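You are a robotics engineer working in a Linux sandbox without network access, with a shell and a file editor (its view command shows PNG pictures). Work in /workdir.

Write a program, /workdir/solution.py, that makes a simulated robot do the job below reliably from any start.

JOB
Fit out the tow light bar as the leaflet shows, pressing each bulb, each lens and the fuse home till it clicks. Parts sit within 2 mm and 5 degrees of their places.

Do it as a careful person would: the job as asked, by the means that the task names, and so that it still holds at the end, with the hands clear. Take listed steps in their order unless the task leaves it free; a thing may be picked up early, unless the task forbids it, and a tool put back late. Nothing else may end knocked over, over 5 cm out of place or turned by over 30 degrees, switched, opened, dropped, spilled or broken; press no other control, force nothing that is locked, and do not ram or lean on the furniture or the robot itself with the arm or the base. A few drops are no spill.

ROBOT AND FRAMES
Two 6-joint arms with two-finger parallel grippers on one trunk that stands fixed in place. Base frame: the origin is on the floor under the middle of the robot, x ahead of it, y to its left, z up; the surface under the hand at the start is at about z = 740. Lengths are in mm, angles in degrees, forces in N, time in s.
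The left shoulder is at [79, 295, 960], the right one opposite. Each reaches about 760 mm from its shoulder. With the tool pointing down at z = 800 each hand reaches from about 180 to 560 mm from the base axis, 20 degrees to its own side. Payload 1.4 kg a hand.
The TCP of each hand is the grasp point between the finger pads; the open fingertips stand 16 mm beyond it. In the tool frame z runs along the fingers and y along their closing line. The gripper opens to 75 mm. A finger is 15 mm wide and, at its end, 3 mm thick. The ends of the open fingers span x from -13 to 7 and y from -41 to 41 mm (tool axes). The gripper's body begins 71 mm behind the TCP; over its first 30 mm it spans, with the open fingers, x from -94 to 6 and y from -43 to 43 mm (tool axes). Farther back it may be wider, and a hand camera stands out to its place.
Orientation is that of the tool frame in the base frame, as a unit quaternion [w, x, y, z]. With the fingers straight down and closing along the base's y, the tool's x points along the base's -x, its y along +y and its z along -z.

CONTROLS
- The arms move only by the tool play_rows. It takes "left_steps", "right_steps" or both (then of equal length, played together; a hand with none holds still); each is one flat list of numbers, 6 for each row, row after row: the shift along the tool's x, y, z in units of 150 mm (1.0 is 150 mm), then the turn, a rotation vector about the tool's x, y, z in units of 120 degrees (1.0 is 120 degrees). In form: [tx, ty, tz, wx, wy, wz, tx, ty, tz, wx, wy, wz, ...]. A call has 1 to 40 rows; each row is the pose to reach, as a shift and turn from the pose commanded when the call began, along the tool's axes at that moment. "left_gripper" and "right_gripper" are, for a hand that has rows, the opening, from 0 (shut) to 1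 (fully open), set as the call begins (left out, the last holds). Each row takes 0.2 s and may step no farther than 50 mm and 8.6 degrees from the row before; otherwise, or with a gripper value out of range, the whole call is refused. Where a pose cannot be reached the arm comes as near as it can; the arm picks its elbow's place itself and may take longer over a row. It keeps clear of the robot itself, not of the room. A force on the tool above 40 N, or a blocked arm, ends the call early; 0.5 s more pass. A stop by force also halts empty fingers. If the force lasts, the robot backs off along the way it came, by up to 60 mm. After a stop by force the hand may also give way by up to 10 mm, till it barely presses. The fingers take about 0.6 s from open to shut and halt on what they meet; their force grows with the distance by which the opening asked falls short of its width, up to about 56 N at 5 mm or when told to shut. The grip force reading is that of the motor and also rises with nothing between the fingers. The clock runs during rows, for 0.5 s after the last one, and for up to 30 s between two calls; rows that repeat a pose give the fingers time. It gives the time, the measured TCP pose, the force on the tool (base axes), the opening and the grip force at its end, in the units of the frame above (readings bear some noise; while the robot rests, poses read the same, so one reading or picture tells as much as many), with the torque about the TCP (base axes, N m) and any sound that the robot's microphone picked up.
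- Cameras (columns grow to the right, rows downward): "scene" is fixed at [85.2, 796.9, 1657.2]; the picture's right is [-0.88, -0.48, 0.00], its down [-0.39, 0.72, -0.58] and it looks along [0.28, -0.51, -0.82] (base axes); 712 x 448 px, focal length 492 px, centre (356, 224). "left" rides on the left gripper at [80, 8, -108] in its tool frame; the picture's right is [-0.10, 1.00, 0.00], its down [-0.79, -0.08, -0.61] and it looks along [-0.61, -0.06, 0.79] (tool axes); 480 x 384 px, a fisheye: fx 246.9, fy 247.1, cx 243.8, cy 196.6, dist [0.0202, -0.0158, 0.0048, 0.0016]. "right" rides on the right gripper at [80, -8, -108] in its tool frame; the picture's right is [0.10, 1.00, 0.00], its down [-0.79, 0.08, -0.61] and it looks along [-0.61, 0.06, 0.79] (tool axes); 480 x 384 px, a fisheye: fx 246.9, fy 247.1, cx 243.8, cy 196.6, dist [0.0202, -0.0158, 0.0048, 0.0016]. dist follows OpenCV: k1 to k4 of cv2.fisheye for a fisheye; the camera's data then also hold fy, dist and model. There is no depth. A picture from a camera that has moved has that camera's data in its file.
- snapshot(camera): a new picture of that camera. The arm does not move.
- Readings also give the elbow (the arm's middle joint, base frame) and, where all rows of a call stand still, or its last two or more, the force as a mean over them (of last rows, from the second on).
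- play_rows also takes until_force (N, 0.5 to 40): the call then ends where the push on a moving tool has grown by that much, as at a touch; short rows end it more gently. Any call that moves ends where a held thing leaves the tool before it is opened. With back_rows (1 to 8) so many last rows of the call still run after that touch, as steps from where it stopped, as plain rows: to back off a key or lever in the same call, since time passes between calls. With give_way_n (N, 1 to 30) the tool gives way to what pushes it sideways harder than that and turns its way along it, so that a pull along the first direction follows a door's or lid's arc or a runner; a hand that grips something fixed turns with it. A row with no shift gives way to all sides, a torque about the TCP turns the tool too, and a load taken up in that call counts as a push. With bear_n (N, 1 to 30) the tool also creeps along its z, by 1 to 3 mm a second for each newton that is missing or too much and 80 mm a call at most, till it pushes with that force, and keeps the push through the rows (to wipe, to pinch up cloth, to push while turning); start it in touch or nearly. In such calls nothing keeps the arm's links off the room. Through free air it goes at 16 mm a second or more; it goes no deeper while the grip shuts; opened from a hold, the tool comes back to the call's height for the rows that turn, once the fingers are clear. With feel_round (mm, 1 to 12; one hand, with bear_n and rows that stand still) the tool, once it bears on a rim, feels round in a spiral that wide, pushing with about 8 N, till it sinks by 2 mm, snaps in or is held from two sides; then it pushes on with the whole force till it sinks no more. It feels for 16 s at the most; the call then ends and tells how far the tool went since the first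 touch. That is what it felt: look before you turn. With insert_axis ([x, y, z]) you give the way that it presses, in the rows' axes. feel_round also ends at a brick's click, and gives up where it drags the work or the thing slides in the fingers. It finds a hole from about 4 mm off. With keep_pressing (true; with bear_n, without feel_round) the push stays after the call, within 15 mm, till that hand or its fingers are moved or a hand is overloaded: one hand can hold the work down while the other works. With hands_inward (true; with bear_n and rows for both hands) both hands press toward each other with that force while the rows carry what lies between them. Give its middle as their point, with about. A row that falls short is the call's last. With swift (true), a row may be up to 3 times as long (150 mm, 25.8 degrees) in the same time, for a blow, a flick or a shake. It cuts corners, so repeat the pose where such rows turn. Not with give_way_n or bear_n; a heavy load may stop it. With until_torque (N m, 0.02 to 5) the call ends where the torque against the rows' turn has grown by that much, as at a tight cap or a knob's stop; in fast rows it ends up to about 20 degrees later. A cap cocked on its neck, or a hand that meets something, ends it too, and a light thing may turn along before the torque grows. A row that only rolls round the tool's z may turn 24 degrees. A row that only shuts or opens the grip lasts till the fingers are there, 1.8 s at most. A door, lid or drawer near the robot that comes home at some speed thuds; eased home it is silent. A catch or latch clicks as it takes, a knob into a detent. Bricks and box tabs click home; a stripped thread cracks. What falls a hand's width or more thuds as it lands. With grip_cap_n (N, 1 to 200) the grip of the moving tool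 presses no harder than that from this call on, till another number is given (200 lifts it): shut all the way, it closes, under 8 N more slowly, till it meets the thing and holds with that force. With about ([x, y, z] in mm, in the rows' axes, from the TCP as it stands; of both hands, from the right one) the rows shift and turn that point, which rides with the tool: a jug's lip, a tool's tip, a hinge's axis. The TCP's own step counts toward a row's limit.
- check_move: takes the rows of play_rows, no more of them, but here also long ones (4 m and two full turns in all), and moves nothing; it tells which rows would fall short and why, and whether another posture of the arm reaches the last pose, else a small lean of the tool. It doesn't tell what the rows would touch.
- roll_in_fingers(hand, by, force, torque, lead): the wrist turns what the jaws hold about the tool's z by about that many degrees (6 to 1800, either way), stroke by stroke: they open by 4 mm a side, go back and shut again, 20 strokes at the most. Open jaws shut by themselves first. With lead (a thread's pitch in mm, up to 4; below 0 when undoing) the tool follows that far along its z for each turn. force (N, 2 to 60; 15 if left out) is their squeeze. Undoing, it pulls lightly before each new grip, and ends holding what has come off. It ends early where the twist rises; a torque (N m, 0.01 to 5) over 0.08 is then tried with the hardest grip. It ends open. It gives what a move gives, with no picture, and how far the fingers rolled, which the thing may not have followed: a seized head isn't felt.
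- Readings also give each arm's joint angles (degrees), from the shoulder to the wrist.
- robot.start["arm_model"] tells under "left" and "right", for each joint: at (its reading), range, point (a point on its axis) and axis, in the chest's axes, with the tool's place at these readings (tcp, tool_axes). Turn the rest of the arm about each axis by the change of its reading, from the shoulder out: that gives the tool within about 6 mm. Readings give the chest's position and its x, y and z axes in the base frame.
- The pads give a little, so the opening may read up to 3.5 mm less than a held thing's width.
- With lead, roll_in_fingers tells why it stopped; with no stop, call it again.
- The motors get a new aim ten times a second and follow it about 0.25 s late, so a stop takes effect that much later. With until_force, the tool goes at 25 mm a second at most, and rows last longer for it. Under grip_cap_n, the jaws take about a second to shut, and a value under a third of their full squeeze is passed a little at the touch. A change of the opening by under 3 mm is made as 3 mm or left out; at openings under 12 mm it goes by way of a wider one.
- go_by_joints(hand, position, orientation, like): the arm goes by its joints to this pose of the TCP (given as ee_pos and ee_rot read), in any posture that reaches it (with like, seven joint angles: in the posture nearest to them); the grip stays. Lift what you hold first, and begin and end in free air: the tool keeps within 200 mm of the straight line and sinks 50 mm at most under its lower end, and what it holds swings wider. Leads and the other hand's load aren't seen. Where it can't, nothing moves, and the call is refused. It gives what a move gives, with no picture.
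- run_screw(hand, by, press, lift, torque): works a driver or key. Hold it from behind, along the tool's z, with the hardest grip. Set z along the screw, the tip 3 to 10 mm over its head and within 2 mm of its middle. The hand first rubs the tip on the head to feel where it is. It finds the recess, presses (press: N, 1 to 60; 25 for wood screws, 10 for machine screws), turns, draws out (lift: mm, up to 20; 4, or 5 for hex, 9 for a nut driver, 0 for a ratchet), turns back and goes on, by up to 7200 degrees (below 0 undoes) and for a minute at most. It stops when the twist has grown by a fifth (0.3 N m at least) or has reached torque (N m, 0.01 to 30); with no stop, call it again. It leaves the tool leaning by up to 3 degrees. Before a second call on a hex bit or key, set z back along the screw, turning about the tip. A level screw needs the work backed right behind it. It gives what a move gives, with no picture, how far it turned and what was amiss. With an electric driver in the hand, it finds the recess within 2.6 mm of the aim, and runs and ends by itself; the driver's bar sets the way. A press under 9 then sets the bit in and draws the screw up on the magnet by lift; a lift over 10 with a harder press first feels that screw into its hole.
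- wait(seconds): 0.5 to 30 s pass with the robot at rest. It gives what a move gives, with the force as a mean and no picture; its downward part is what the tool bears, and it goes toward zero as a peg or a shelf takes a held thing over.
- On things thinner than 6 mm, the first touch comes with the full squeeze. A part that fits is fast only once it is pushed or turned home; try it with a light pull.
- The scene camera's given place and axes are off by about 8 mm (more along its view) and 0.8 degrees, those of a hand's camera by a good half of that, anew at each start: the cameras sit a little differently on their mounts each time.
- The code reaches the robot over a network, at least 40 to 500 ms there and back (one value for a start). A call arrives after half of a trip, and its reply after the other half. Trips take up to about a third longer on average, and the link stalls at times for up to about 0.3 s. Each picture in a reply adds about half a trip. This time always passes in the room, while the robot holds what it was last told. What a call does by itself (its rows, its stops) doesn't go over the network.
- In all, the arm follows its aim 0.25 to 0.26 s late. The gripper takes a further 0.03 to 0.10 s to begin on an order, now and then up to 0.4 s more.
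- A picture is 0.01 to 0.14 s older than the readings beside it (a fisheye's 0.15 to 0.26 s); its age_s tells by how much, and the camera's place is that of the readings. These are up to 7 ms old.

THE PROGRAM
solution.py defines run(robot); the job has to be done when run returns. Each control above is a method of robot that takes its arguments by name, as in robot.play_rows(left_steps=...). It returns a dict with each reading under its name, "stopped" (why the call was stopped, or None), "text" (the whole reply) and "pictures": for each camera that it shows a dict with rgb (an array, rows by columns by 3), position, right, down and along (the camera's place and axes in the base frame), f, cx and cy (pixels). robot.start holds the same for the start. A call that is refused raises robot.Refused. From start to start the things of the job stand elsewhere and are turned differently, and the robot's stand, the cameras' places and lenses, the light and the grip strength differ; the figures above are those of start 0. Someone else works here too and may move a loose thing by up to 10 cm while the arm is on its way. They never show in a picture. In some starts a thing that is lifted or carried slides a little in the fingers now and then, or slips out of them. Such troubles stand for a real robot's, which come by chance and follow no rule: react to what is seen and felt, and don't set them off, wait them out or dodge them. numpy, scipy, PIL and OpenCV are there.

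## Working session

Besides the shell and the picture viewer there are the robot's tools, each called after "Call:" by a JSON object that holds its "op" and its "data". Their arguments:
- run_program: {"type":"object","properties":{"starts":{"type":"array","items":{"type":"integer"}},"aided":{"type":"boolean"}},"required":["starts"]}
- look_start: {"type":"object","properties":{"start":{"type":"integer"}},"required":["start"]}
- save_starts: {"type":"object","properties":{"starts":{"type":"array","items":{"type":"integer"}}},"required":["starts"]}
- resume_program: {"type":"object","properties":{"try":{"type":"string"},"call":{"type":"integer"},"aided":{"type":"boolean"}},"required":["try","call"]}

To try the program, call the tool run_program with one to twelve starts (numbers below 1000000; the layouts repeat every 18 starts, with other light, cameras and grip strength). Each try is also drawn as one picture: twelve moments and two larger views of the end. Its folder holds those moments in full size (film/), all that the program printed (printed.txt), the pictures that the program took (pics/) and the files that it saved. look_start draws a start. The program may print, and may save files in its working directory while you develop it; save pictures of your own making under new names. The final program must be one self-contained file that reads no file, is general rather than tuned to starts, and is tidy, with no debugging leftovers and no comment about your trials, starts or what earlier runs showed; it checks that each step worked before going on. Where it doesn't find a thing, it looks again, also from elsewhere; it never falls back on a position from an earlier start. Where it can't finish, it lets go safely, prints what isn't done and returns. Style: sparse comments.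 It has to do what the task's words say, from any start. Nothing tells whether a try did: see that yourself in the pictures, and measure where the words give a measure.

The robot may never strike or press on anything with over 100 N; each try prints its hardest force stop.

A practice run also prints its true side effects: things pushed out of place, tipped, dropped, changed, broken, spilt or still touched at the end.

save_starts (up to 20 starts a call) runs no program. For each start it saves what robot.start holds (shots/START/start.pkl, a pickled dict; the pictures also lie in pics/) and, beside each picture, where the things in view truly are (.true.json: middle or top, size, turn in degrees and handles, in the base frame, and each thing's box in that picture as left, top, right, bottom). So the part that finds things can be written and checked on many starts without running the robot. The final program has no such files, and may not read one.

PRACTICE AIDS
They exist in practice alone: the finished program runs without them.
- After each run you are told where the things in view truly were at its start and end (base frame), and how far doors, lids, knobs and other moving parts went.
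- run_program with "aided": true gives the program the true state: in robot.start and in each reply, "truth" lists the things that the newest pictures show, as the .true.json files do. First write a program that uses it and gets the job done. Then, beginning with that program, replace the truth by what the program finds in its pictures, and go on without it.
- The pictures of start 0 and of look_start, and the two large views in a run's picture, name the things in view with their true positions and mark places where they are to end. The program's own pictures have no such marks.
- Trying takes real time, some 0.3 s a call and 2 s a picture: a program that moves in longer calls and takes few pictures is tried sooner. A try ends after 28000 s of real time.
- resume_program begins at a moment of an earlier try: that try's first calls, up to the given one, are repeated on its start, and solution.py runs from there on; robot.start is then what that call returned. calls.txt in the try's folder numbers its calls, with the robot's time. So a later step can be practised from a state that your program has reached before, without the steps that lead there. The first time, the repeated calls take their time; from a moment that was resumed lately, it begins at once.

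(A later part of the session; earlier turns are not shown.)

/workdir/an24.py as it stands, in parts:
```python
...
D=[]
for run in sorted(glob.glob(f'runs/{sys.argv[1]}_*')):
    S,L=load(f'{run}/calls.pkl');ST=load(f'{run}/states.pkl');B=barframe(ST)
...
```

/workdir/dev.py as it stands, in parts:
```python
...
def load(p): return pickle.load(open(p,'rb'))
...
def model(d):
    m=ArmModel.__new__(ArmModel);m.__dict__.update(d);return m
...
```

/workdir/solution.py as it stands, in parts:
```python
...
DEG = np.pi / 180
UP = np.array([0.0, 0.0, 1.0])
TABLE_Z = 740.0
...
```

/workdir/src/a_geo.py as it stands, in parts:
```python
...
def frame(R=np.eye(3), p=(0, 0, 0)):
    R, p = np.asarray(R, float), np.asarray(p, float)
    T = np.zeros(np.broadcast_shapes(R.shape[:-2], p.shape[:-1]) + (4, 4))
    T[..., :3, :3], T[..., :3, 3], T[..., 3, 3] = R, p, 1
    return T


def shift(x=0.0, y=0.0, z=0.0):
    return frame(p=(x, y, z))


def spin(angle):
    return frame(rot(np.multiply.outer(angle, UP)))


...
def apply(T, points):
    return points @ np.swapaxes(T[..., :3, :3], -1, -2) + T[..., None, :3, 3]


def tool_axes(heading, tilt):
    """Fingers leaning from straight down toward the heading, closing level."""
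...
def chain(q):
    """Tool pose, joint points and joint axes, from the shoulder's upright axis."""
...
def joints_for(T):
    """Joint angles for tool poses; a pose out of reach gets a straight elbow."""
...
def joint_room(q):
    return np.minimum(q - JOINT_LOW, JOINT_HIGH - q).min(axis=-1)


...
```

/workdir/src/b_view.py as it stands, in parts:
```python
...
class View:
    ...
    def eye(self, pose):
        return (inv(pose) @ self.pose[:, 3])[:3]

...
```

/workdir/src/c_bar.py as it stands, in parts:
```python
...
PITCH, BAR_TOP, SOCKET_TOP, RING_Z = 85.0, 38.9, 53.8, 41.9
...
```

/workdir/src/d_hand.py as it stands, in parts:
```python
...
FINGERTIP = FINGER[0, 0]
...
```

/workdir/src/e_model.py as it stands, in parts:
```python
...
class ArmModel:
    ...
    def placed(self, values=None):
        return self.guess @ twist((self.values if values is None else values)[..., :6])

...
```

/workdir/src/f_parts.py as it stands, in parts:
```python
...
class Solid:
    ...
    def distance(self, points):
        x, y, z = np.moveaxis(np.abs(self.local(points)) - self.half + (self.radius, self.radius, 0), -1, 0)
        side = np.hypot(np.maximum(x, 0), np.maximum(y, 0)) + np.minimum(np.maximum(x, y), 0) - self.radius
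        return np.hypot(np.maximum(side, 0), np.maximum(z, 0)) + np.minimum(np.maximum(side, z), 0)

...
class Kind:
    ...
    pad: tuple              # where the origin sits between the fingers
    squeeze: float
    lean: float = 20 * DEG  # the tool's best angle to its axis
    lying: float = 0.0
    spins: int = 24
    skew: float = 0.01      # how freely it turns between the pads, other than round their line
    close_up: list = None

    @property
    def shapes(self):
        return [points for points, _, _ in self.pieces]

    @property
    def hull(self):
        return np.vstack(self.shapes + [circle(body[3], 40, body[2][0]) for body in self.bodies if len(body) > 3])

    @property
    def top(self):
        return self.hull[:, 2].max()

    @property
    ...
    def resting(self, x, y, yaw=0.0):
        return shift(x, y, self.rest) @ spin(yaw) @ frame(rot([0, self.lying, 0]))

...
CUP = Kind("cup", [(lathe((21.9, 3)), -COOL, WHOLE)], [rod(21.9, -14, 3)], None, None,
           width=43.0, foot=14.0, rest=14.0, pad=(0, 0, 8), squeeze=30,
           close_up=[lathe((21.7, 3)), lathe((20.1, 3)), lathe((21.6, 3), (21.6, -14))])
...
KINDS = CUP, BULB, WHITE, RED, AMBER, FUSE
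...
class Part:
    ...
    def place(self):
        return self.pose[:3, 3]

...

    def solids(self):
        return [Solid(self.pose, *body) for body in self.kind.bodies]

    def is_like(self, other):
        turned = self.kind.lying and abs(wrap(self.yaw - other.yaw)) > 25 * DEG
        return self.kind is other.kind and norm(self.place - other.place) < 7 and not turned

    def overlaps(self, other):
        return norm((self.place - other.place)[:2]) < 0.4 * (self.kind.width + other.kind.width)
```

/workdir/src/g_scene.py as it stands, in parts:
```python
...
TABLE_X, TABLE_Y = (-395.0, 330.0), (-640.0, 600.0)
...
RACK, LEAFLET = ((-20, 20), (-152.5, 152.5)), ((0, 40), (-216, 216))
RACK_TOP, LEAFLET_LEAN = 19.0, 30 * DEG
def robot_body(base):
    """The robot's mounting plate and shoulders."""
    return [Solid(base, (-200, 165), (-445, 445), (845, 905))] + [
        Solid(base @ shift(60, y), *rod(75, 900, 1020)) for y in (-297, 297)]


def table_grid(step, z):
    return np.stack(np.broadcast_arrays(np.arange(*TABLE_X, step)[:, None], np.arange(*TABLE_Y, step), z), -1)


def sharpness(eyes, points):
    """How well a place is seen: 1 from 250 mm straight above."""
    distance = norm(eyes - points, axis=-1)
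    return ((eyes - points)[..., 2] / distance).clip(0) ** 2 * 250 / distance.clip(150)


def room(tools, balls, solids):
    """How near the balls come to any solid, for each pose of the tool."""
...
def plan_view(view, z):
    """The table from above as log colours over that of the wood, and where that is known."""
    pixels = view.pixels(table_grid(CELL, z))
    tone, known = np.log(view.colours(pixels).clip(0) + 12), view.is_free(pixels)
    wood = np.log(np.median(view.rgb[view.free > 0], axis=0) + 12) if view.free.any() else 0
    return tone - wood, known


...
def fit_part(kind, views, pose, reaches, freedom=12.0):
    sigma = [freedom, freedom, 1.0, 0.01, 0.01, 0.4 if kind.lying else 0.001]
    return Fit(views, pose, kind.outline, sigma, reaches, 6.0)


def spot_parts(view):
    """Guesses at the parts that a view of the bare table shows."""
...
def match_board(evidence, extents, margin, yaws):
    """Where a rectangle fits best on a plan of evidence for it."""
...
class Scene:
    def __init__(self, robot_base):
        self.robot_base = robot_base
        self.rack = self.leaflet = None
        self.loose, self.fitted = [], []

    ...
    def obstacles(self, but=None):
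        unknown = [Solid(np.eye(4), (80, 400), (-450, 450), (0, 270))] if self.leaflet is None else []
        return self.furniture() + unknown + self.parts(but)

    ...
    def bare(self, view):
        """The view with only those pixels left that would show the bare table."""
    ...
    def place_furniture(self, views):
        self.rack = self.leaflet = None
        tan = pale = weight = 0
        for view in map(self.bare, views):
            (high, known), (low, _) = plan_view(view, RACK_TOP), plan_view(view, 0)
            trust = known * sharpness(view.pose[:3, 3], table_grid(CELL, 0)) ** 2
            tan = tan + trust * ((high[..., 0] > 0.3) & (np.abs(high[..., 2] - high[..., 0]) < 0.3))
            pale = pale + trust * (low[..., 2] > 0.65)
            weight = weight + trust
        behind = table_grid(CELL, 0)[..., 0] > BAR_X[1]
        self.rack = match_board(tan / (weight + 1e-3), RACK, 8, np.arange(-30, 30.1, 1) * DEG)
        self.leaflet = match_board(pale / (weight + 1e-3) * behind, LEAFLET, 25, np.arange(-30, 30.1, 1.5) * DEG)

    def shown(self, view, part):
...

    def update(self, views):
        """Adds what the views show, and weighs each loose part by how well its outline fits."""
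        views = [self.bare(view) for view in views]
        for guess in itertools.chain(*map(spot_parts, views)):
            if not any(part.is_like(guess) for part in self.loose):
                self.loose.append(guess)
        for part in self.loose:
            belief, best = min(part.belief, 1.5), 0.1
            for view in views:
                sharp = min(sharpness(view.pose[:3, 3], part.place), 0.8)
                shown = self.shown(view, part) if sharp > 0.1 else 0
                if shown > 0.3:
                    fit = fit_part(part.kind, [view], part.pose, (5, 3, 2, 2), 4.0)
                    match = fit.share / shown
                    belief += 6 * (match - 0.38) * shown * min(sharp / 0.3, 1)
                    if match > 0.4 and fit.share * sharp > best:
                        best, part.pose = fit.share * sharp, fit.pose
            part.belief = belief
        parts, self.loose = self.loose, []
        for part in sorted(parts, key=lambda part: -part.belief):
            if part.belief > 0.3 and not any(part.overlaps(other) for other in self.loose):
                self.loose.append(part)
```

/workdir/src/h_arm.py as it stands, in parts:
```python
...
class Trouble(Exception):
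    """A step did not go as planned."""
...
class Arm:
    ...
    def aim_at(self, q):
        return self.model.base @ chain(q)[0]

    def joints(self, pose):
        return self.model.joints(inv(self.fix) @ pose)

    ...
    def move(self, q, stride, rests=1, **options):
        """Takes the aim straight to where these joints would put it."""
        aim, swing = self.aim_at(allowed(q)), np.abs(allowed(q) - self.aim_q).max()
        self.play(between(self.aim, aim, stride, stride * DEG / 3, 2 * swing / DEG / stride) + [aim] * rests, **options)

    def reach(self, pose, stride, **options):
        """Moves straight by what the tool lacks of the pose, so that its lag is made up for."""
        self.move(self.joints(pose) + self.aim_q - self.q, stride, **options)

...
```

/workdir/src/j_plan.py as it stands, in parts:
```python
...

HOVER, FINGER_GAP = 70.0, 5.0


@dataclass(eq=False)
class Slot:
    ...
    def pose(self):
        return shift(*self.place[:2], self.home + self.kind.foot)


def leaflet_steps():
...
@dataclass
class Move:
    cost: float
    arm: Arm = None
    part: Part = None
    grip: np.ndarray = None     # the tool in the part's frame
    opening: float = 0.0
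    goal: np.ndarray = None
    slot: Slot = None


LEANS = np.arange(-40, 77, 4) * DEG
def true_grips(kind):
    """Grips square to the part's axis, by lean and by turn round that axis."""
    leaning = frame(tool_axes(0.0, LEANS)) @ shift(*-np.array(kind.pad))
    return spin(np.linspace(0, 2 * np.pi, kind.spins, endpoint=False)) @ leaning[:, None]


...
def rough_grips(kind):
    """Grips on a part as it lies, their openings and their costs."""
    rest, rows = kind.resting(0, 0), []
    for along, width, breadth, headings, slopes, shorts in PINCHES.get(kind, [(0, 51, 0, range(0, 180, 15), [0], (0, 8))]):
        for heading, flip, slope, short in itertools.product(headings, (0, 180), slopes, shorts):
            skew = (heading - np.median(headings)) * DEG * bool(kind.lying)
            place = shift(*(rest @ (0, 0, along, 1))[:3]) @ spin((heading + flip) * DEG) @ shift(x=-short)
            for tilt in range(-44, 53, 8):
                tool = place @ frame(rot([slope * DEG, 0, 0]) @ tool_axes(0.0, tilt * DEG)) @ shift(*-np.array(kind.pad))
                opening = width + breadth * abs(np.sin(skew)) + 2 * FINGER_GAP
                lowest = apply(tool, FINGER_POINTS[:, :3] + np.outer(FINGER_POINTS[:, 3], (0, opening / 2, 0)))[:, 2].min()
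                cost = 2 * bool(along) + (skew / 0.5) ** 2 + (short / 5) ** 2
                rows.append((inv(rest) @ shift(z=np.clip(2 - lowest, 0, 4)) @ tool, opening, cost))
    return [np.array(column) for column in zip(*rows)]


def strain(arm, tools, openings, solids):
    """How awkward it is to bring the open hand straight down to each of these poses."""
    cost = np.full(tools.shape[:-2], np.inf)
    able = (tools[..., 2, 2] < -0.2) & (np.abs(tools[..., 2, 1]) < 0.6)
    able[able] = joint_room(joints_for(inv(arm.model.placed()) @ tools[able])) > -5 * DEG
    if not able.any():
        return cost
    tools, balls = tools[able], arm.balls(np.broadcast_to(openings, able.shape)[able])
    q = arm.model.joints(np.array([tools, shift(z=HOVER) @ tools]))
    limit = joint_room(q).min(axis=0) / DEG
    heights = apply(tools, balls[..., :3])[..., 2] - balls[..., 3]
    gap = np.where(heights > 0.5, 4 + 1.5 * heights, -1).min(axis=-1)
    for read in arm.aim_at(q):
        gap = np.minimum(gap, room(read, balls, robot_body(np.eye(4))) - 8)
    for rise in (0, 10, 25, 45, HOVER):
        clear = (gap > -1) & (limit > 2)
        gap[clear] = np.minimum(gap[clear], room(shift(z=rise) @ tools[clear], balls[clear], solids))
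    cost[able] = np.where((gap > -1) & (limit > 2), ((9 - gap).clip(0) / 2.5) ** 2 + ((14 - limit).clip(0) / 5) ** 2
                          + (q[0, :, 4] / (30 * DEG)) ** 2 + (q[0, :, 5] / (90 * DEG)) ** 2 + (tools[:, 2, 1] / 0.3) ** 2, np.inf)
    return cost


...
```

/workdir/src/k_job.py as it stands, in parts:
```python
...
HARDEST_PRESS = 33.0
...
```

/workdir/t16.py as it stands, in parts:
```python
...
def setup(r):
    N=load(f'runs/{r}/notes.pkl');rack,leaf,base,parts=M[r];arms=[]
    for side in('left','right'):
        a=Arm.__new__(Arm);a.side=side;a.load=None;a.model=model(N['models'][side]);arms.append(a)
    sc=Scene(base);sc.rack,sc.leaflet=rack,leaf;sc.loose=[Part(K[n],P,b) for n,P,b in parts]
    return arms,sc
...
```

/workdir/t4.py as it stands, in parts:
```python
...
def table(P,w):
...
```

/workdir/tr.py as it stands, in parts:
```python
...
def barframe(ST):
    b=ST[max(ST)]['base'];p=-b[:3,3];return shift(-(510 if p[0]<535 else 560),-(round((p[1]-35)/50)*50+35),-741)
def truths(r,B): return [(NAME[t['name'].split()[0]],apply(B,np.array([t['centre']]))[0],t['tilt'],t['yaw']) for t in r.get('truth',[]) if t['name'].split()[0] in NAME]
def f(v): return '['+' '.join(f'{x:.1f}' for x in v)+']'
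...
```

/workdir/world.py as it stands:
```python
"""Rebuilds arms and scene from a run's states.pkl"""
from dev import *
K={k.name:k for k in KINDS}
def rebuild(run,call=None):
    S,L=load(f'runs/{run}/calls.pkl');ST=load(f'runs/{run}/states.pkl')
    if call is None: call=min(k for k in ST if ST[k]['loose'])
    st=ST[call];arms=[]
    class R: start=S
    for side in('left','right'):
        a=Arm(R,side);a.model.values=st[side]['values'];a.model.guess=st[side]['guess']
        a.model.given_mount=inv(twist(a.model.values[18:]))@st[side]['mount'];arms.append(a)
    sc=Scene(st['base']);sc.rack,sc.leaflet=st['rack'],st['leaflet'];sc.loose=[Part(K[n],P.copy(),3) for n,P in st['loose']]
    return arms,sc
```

```bash
cd /workdir && python - <<'E'
p='src/g_scene.py';s=open(p).read()
a=s.index('    def update(self, views):')
s=s[:a]+'''    def update(self, views):
        """Adds what the views show, and weighs each loose part by how well its outline fits."""
        views = [self.bare(view) for view in views]
        spotted = [list(spot_parts(view)) for view in views]
        for guess in itertools.chain(*spotted):
            if not any(part.is_like(guess) for part in self.loose):
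                self.loose.append(copy.copy(guess))
        for part in self.loose:
            belief, part.clarity = min(part.belief, 1.5), 0.0
            for view, guesses in zip(views, spotted):
                sharp = min(sharpness(view.pose[:3, 3], part.place), 0.8)
                shown = self.shown(view, part) if sharp > 0.1 and not part.on_bar else 0
                if shown > 0.3:
                    starts = [part.pose] + [guess.pose for guess in guesses if part.is_like(guess)]
                    fit = max((fit_part(part.kind, [view], start, (5, 3, 2, 2), 4.0) for start in starts),
                              key=lambda fit: fit.hits)
                    belief += 6 * (fit.share / shown - 0.38) * shown * min(sharp / 0.3, 1)
                    if fit.share / shown > 0.4 and fit.share * sharp > max(part.clarity, 0.1):
                        part.clarity, part.pose = fit.share * sharp, fit.pose
            part.belief = belief
        parts, self.loose = self.loose, []
        for part in sorted(parts, key=lambda part: -part.belief):
            if part.belief > 0.3 and not any(part.overlaps(other) for other in self.loose):
                self.loose.append(part)
'''
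s=s.replace('''        self.rack = self.leaflet = None
        tan = pale''','''        known, self.rack, self.leaflet = (self.rack, self.leaflet), None, None
        tan = pale''')
s=s.replace('''            (high, known), (low, _) = plan_view(view, RACK_TOP), plan_view(view, 0)
            trust = known * ''','''            (high, shown), (low, _) = plan_view(view, RACK_TOP), plan_view(view, 0)
            trust = shown * ''')
s=s.replace('''        self.rack = match_board(tan / (weight + 1e-3), RACK, 8, np.arange(-30, 30.1, 1) * DEG)
        self.leaflet = match_board(pale / (weight + 1e-3) * behind, LEAFLET, 25, np.arange(-30, 30.1, 1.5) * DEG)
''','''        found = (match_board(tan / (weight + 1e-3), RACK, 8, np.arange(-30, 30.1, 1) * DEG),
                 match_board(pale / (weight + 1e-3) * behind, LEAFLET, 25, np.arange(-30, 30.1, 1.5) * DEG))
        self.rack, self.leaflet = (old if new is None else new for old, new in zip(known, found))
''')
open(p,'w').write(s)
p='src/f_parts.py';s=open(p).read()
s=s.replace('''    def solids(self):''','''    @property
    def on_bar(self):
        return self.place[2] > BAR_TOP

    def solids(self):''')
open(p,'w').write(s)

p='src/j_plan.py';s=open(p).read()
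s=s.replace('''class Move:
    cost: float
    arm: Arm = None
    part: Part = None
    grip: np.ndarray = None     # the tool in the part's frame
    opening: float = 0.0
''','''class Move:
    cost: float
    arm: Arm = None
    part: Part = None
    grip: np.ndarray = None     # the tool in the part's frame
    width: float = 0.0
    opening: float = 0.0
''')
s=s.replace('''    """Grips on a part as it lies, their openings and their costs."""''','''    """Grips on a part as it lies, with their widths, openings and costs."""''')
s=s.replace("rows.append((inv(rest) @ shift(z=np.clip(2 - lowest, 0, 4)) @ tool, opening, cost))","rows.append((inv(rest) @ shift(z=np.clip(2 - lowest, 0, 4)) @ tool, width, opening, cost))")
a=s.index('def strain(')
s=s[:a]+'''def strain(arm, tools, openings, solids, least=-1.0):
    """How awkward it is to bring the open hand straight down to each of these poses."""
    cost = np.full(tools.shape[:-2], np.inf)
    able = (tools[..., 2, 2] < -0.2) & (np.abs(tools[..., 2, 1]) < 0.6)
    able[able] = joint_room(joints_for(inv(arm.model.placed()) @ tools[able])) > -5 * DEG
    if not able.any():
        return cost
    tools, balls = tools[able], arm.balls(np.broadcast_to(openings, able.shape)[able])
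    q = arm.model.joints(np.array([tools, shift(z=HOVER) @ tools]))
    limit = joint_room(q).min(axis=0) / DEG
    heights = apply(tools, balls[..., :3])[..., 2] - balls[..., 3]
    gap = np.where(heights > least + 1.5, 4 + 1.5 * heights, -np.inf).min(axis=-1)
    for read in arm.aim_at(q):
        gap = np.minimum(gap, room(read, balls, robot_body(np.eye(4))) - 8)
    for rise in (0, 10, 25, 45, HOVER):
        clear = (gap > least) & (limit > least + 3)
        gap[clear] = np.minimum(gap[clear], room(shift(z=rise) @ tools[clear], balls[clear], solids))
    awkward = (((9 - gap).clip(0) / 2.5) ** 2 + ((14 - limit).clip(0) / 5) ** 2 + (q[0, :, 4] / (30 * DEG)) ** 2
               + (q[0, :, 5] / (90 * DEG)) ** 2 + (tools[:, 2, 1] / 0.3) ** 2)
    cost[able] = np.where((gap > least) & (limit > least + 3), awkward, np.inf)
    return cost


class Planner:
    """Chooses the next move: a part to its slot, or to a spot from which that can be done."""

    DETOUR = 8.0

    def __init__(self, arms, scene, random):
        self.arms, self.scene, self.random = arms, scene, random
        self.rough = {kind: rough_grips(kind) for kind in KINDS}
        self.mishaps = []

    def strains(self, part, grips, openings, more=()):
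        """The cost of each grip on a part, for each arm; after mishaps the choice is left partly to chance."""
        solids = [solid for solid in [*self.scene.obstacles(but=part), *more] if solid.distance(part.place) < 280]
        costs = np.array([strain(arm, part.pose @ grips, openings, solids) for arm in self.arms])
        return costs + sum(map(part.overlaps, self.mishaps)) * (2 + 4 * self.random.random(costs.shape))

    def fitting(self, part, slots, puts):
        kind, grips = part.kind, true_grips(part.kind)
        opening = kind.width + 2 * FINGER_GAP
        takes = self.strains(part, grips, opening)
        costs = takes.min(axis=-1) + puts.min(axis=-1) + ((LEANS - kind.lean) / (20 * DEG if kind.lying else 30 * DEG)) ** 2
        slot, arm, lean = best = np.unravel_index(np.argmin(costs), costs.shape)
        take, put = grips[lean, takes[arm, lean].argmin()], grips[lean, puts[best].argmin()]
        goal = slots[slot].pose @ put @ inv(take)
        return Move(costs[best], self.arms[arm], part, take, kind.width, opening, goal, slots[slot])

    def puts(self, slots):
        kind = slots[0].kind
        return np.array([self.strains(Part(kind, slot.pose), true_grips(kind), kind.width + 2 * FINGER_GAP) for slot in slots])

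    def spots(self, kind):
        """Free places on the table, near to where both arms reach."""
        points = table_grid(20.0, kind.rest).reshape(-1, 3)
        points = points[(points[:, 0] > TABLE_X[0] + 70) & (np.abs(points[:, 1]) < 520)]
        gap = np.min([solid.distance(points) for solid in self.scene.obstacles()], axis=0)
        middle = apply(self.scene.robot_base, np.array([[330, 0, TABLE_Z]]))
        worth = np.minimum(gap, 90) - 0.12 * norm(points - middle, axis=1) - 999 * (gap < kind.width / 2 + 25)
        spots = []
        for _ in range(7):
            best = points[np.argmax(worth)]
            worth[norm(points - best, axis=1) < 90] = -np.inf
            spots += [kind.resting(*best[:2], yaw) for yaw in np.arange(0, 360, 30) * DEG]
        return np.array(spots)

    def shifting(self, parts, slots):
        """The best move of one of the parts to a spot from which it can be fitted."""
        kind, moves = slots[0].kind, [Move(np.inf)]
        spots, puts, same = self.spots(kind), self.puts(slots), 1 if kind.lying else 12
        onward = np.repeat([self.fitting(Part(kind, spot), slots, puts).cost for spot in spots[::same]], same)
        grips, widths, openings, roughness = self.rough[kind]
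        for part in parts:
            solids = self.scene.obstacles(but=part)
            for arm, take in zip(self.arms, self.strains(part, grips, openings) + roughness):
                for n in np.argsort(take)[:min(8, np.isfinite(take).sum())]:
                    costs = take[n] + 0.5 * strain(arm, spots @ grips[n], openings[n], solids) + onward.clip(0, 40)
                    moves.append(Move(costs.min() + self.DETOUR, arm, part, grips[n], widths[n], openings[n],
                                      spots[costs.argmin()]))
        return min(moves, key=lambda move: move.cost)

    def laying(self, arm):
        """A move that puts what the arm holds back on the table."""
        kind, grip = arm.load.kind, inv(arm.load.pose)
        turns = spin(np.linspace(0, 2 * np.pi, kind.spins if kind.lying else 1, endpoint=False))
        goals = (self.spots(kind)[:, None] @ turns).reshape(-1, 4, 4)
        opening = arm.opening + 2 * FINGER_GAP
        goals = np.vstack([shift(z=rise) @ goals for rise in (0, 4, 10)])
        costs = strain(arm, goals @ grip, opening, self.scene.obstacles()) + 9 * (goals[:, 2, 3] - kind.rest)
        if not np.isfinite(costs.min()):
            raise Trouble(f"no place to put the {kind.name} down")
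        return Move(costs.min(), arm, None, grip, arm.opening, opening, goals[costs.argmin()])

    def pressing(self, part, last):
        """The arm and the pose with which the fingertips best push on a part's top: with no load on the wrist."""
        top, best = part.place + part.kind.top * UP, (np.inf, None, None)
        axes = tool_axes(np.arange(0, 360, 10)[:, None] * DEG, np.arange(4, 50, 4) * DEG).reshape(-1, 3, 3)
        tools = frame(axes, top) @ shift(*-PRESS_POINT)
        for arm in self.arms:
            costs = strain(arm, tools, PRESS_OPENING, self.scene.obstacles(but=part)) + 2 * (arm is not last)
            for n in np.flatnonzero(np.isfinite(costs)):
                q = arm.model.joints(tools[n])
                give = HARDEST_PRESS * arm.give(q, top)
                cost = costs[n] + (norm(give[3:]) / (8 * DEG)) ** 2 + 99 * (joint_room(q - give) < 0)
                best = min(best, (cost, arm, tools[n]), key=lambda choice: choice[0])
        if best[1] is None:
            raise Trouble(f"no way to press on the {part.kind.name}")
        return best[1:]

    def candidates(self, slots):
        return [part for part in self.scene.loose if part.kind is slots[0].kind][:len(slots)]

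    def rescuing(self, steps):
        """A move that fetches a part from where the fitted parts would fence it in."""
        fence = []
        for slots in steps:
            fence += [solid for slot in slots for solid in Part(slot.kind, slot.pose).solids()]
            grips, _, openings, roughness = self.rough[slots[0].kind]
            for part in self.candidates(slots):
                if abs(part.place[0]) < 170 and not part.on_bar:
                    now, later = ((self.strains(part, grips, openings, more) + roughness).min() for more in ((), fence))
                    if later > now + 4:
                        return self.shifting([part], slots)
        return Move(np.inf)

    def next_move(self, steps):
        slots = steps[0]
        parts = [part for part in self.scene.loose if part.on_bar] or self.candidates(slots)
        if parts and not parts[0].on_bar:
            rescue = self.rescuing(steps)
            if rescue.part:
                return rescue
        puts = self.puts(slots)
        moves = [Move(np.inf)] + [self.fitting(part, slots, puts) for part in parts]
        if parts and min(move.cost for move in moves) > self.DETOUR + 3:
            moves.append(self.shifting(parts, slots))
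        return min(moves, key=lambda move: move.cost)
'''
s=s.replace("HOVER, FINGER_GAP = 70.0, 5.0\n","HOVER, FINGER_GAP = 70.0, 5.0\nPRESS_OPENING, PRESS_POINT, HARDEST_PRESS = 5.0, np.array([3.0, 0.0, FINGERTIP]), 36.0\n")
open(p,'w').write(s)
E
cat > t17.py <<'E'
"""offline planner over all known layouts; args: layouts"""
from world import *
import t16
def scenes():
    out={}
    for r in t16.M:
        arms,sc=t16.setup(r)
        for a in arms:
            a.outward=1 if a.side=='left' else -1
        out[int(r.split('start')[1])]=lambda r=r:t16.setup(r)
    for r in sorted(glob.glob('runs/01[89]_*')+glob.glob('runs/02*_*')):
        n=int(r.split('start')[1])%18
        if n not in out or r[5:8]=='018': out[n]=lambda r=r:rebuild(r[5:])
    return out
def play(arms,sc,verbose=True):
    pl=Planner(arms,sc,np.random.default_rng(0));out=[];steps=leaflet_steps();worst=0
    for n in range(45):
        steps=[s for s in steps if s]
        if not steps: break
        m=pl.next_move(steps)
        if not np.isfinite(m.cost):
            kind=steps[0][0].kind;out.append(f'STUCK {kind.name} {[p.place.round() for p in sc.loose if p.kind is kind]}');steps=steps[1:];continue
        out.append(f"{m.part.kind.name[0]}{m.arm.side[0].upper()}{'' if m.slot else '>'}{m.cost:.0f}"+(f'@{m.part.place[:2].round()}' if m.cost>24 else ''))
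        m.part.pose=m.goal
        if m.slot:
            steps[0].remove(m.slot);sc.loose.remove(m.part);sc.fitted.append(m.part)
            if m.part.kind is not CUP:
                m.part.pose=m.slot.pose;a,T=pl.pressing(m.part,m.arm);q=a.model.joints(T);g=20*a.give(q,T[:3,3]+12*T[:3,2])
                out[-1]+=f"p{a.side[0] if a is not m.arm else ''}{np.arccos(-T[2,2])/DEG:.0f}/{norm(g[3:])/DEG:.0f}"
    return out
if __name__=='__main__':
    SC=scenes()
    for n in sorted(SC):
        if sys.argv[1:] and str(n) not in sys.argv[1:]: continue
        t=time.time();out=play(*SC[n]());print(n,round(time.time()-t),'s',' '.join(out),flush=True)
E
(python t17.py 0 1 2 3 4 5 6 8 > v/t17a.txt 2>&1 &) ; python t17.py 9 10 11 12 13 14 15 16 > v/t17b.txt 2>&1; sleep 20; cat v/t17a.txt v/t17b.txt
```

```text
0 57 s cL7 cL8 cR10 cL13 cL19 bL1p28/9 bL>10 bR1pl20/5 bL>13 bL1p16/3 bR>14 bL1p16/3 bL>20 bL1p16/3 wR>9 wL1p16/3 rL1p16/3 rL7p24/6 aL1p16/3 aR2pl28/9 fR9p24/7
1 47 s cL5 cL5 cL6 cL6 cL8 bL2p12/1 bL2p12/1 bL4p12/1 bL>12 bL1p12/1 bL>14 bL1p12/1 wL2p8/1 rL1p8/1 rL1p8/1 aL2p8/1 aL5p12/1 fR>16 fL7p12/1
2 59 s cL6 cR6 cL6 cR8 cL10 bR1p20/5 bR1pl12/1 bL2p20/5 bL>16 bR1pl12/1 bR>26@[ 58. -32.] bR1p12/1 wR2pl20/5 rL1p12/1 rR2p20/5 aR1p12/1 aL1p12/1 fR>17 fR7p12/1
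3 65 s rL>9 cL6 cR8 cR8 cL8 cL10 bR1pl12/1 bR1p20/5 bL2pr12/1 bL>10 bR1pl16/3 bR>10 bR1p12/1 wR2p20/5 rR1p12/1 rL>9 rL1p16/3 aR1p8/1 aL1p12/1 fR7p12/1
4 100 s cL6 cL8 cR8 cR9 cL>15 cR6 bL1pr12/1 bL3p20/5 bL>13 bR1p16/3 bL>13 bL2p12/1 bL>14 bR2p12/1 wR1p16/3 rR1p12/1 rL1p20/5 aL1p12/1 aR1p8/1 fR15p12/1
5 85 s cL6 cR7 cR7 cL8 cL9 bL>10 bR2p16/3 bL>11 bL1pr16/3 bR>11 bL1p16/3 bR>12 bL1pr20/5 bR>23 bL1p12/1 wR1p20/5 rR1p16/3 rR2pl20/5 aL1p12/1 aR1p16/3 fR>21 fR7p12/1
6 20 s bR>19 cR7 cL8 cL9 cR9 cL11 bL1p20/4 bL1pr16/3 bL2p24/7 bL2p32/11 bL6pr20/5 wL3p36/12 rL2p28/8 rR2p24/6 aR1p16/3 aL1p20/5 fR>15 fR6p12/1
9 57 s cL6 cL7 cR8 cL10 cR12 bL1p16/3 bR2p24/7 bL>10 bR2p32/10 bR>10 bL1p20/5 bL>14 bL1p12/1 wR3pl20/5 rL1p16/3 rR2p32/11 aL1p12/1 aR2p24/7 fR>16 fR7p16/3
10 58 s cL6 cR8 cL8 cR11 cL11 bL1p20/5 bL2p12/1 bL2p12/1 bL3pr20/5 bR>10 bR1pl16/3 wL2p16/3 rL1p12/1 rR3pl20/5 aL1p12/1 aR1p20/5 fR8p12/1
11 60 s cR6 cR6 cR8 cL9 cR9 bR1p12/1 bR2p12/1 bR3p24/7 bL9pr16/3 bR>10 bL2pr12/1 wR1p16/3 rR1p12/1 rR4p20/5 aR1p12/1 aL2p24/7 fR>16 fR8p12/1
12 40 s cL6 cL7 cR8 cL8 cR>24 cR8 bL1p20/5 bL1pr16/3 bR2pl12/1 bL>12 bL2p16/3 bR>15 bL1pr24/7 wR2pl20/5 rL1p16/3 rR1p24/7 aL2p12/1 STUCK amber lens [] fR8p16/3
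13 41 s cR6 cL7 cR8 cL9 cL10 bL1p16/3 bR2p28/8 bR2pl24/6 bL>9 bL1pr12/1 STUCK bulb [array([ 55., 113.,  12.])] wR2p28/9 rR1p20/5 rL1p24/7 aR1p12/1 aL1p16/3 fR>15 fR6p12/1
14 47 s fR>24@[ 77. -69.] cR7 cL8 cR9 cL9 cL10 bR1p32/10 bL2p20/5 bL6p28/8 bR10p16/3 bL>14 bR1p24/6 wR2p32/11 rR1p24/7 rL2p28/9 aR1p16/3 aL1p24/6 fR6p16/3
15 75 s cR6 cR7 cL7 cR9 cL10 bL2pr12/1 bR>9 bL1p20/5 bL>11 bL1pr12/1 bR>12 bL1pr16/3 bL>13 bR1pl12/1 wR3p20/5 rR1p12/1 rL1p20/5 aL1p12/1 aR1p12/1 fR10p12/1
16 55 s cR6 cR8 cR10 cR10 cR12 bR1p12/1 bR3p12/1 bR>9 bL1pr12/1 bR>12 bL1pr12/1 bL>14 bR2p12/1 wR1p8/1 rR1p8/1 rL4pr12/1 aR1p12/1 aR7p16/3 fR>17 fR7p12/1
```

```bash
cd /workdir && cat > an26.py <<'E'
from world import *
from tr import barframe,truths,f
for r in sorted(glob.glob(f'runs/{sys.argv[1]}_*')):
    arms,sc=rebuild(r[5:]);S,L=load(r+'/calls.pkl');ST=load(r+'/states.pkl');B=barframe(ST)
    k0=min(k for k in ST if ST[k]['loose']);T={}
    for x in [S]+[c[2] for c in L[:k0]]:
        for t in truths(x,B): T[(t[0],tuple(t[1].round()))]=t
    T=list(T.values());out=[]
    for p in sc.loose:
        d=[norm((t[1]-p.place)[:2]) for t in T if t[0]==p.kind.name]
        if min(d)>14: out.append(f'phantom {p.kind.name} {f(p.place[:2])} rank {[q for q in sc.loose if q.kind is p.kind].index(p)}')
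    for t in T:
        if min([999]+[norm((t[1]-p.place)[:2]) for p in sc.loose if t[0]==p.kind.name])>14: out.append(f'missed {t[0]} {f(t[1][:2])}')
    print(r[9:],k0,len(T),out)
E
python an26.py 018
```

```text
start0 67 16 []
start1 58 16 []
start11 77 16 []
start12 75 16 ['phantom cup [221.5 -443.1] rank 4', 'missed amber lens [194.0 -438.0]']
start13 69 16 []
start14 71 16 []
start15 66 16 ['phantom cup [185.3 -400.3] rank 5']
start16 79 16 ['phantom cup [-328.7 108.4] rank 5']
start2 63 16 []
start3 68 16 []
```

```bash
cd /workdir; ls; ls src; wc -l src/*
```

```text
V3.pkl
V3b.pkl
an1.py
an10.py
an11.py
an12.py
an13.py
an14.py
an15.py
an16.py
an17.py
an18.py
an19.py
an2.py
an20.py
an21.py
an22.py
an23.py
an24.py
an25.py
an26.py
an3.py
an4.py
an5.py
an6.py
an7.py
an8.py
an9.py
bak
body.pkl
build.py
cal.pkl
cam.py
det.pkl
dev.py
devtail.py
fake.py
head.py
kin.py
maps.pkl
pics
pr.py
rp.py
runs
shots
solution.py
src
start0
t1.py
t10.py
t11.py
t12.py
t13.py
t14.py
t15.py
t16.py
t17.py
t2.py
t3.py
t4.py
t5.py
t6.py
t7.py
t8.py
t9.py
tools.py
tr.py
v
world.py
x1.py
x2.py
x3.py
x4.py
x5.py
x_common.py
a_geo.py
b_view.py
c_bar.py
d_hand.py
e_model.py
f_parts.py
g_scene.py
h_arm.py
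i_survey.py
j_plan.py
k_job.py
  147 src/a_geo.py
  167 src/b_view.py
   69 src/c_bar.py
   53 src/d_hand.py
   90 src/e_model.py
  143 src/f_parts.py
  188 src/g_scene.py
  165 src/h_arm.py
   63 src/i_survey.py
  217 src/j_plan.py
  327 src/k_job.py
 1629 total
```

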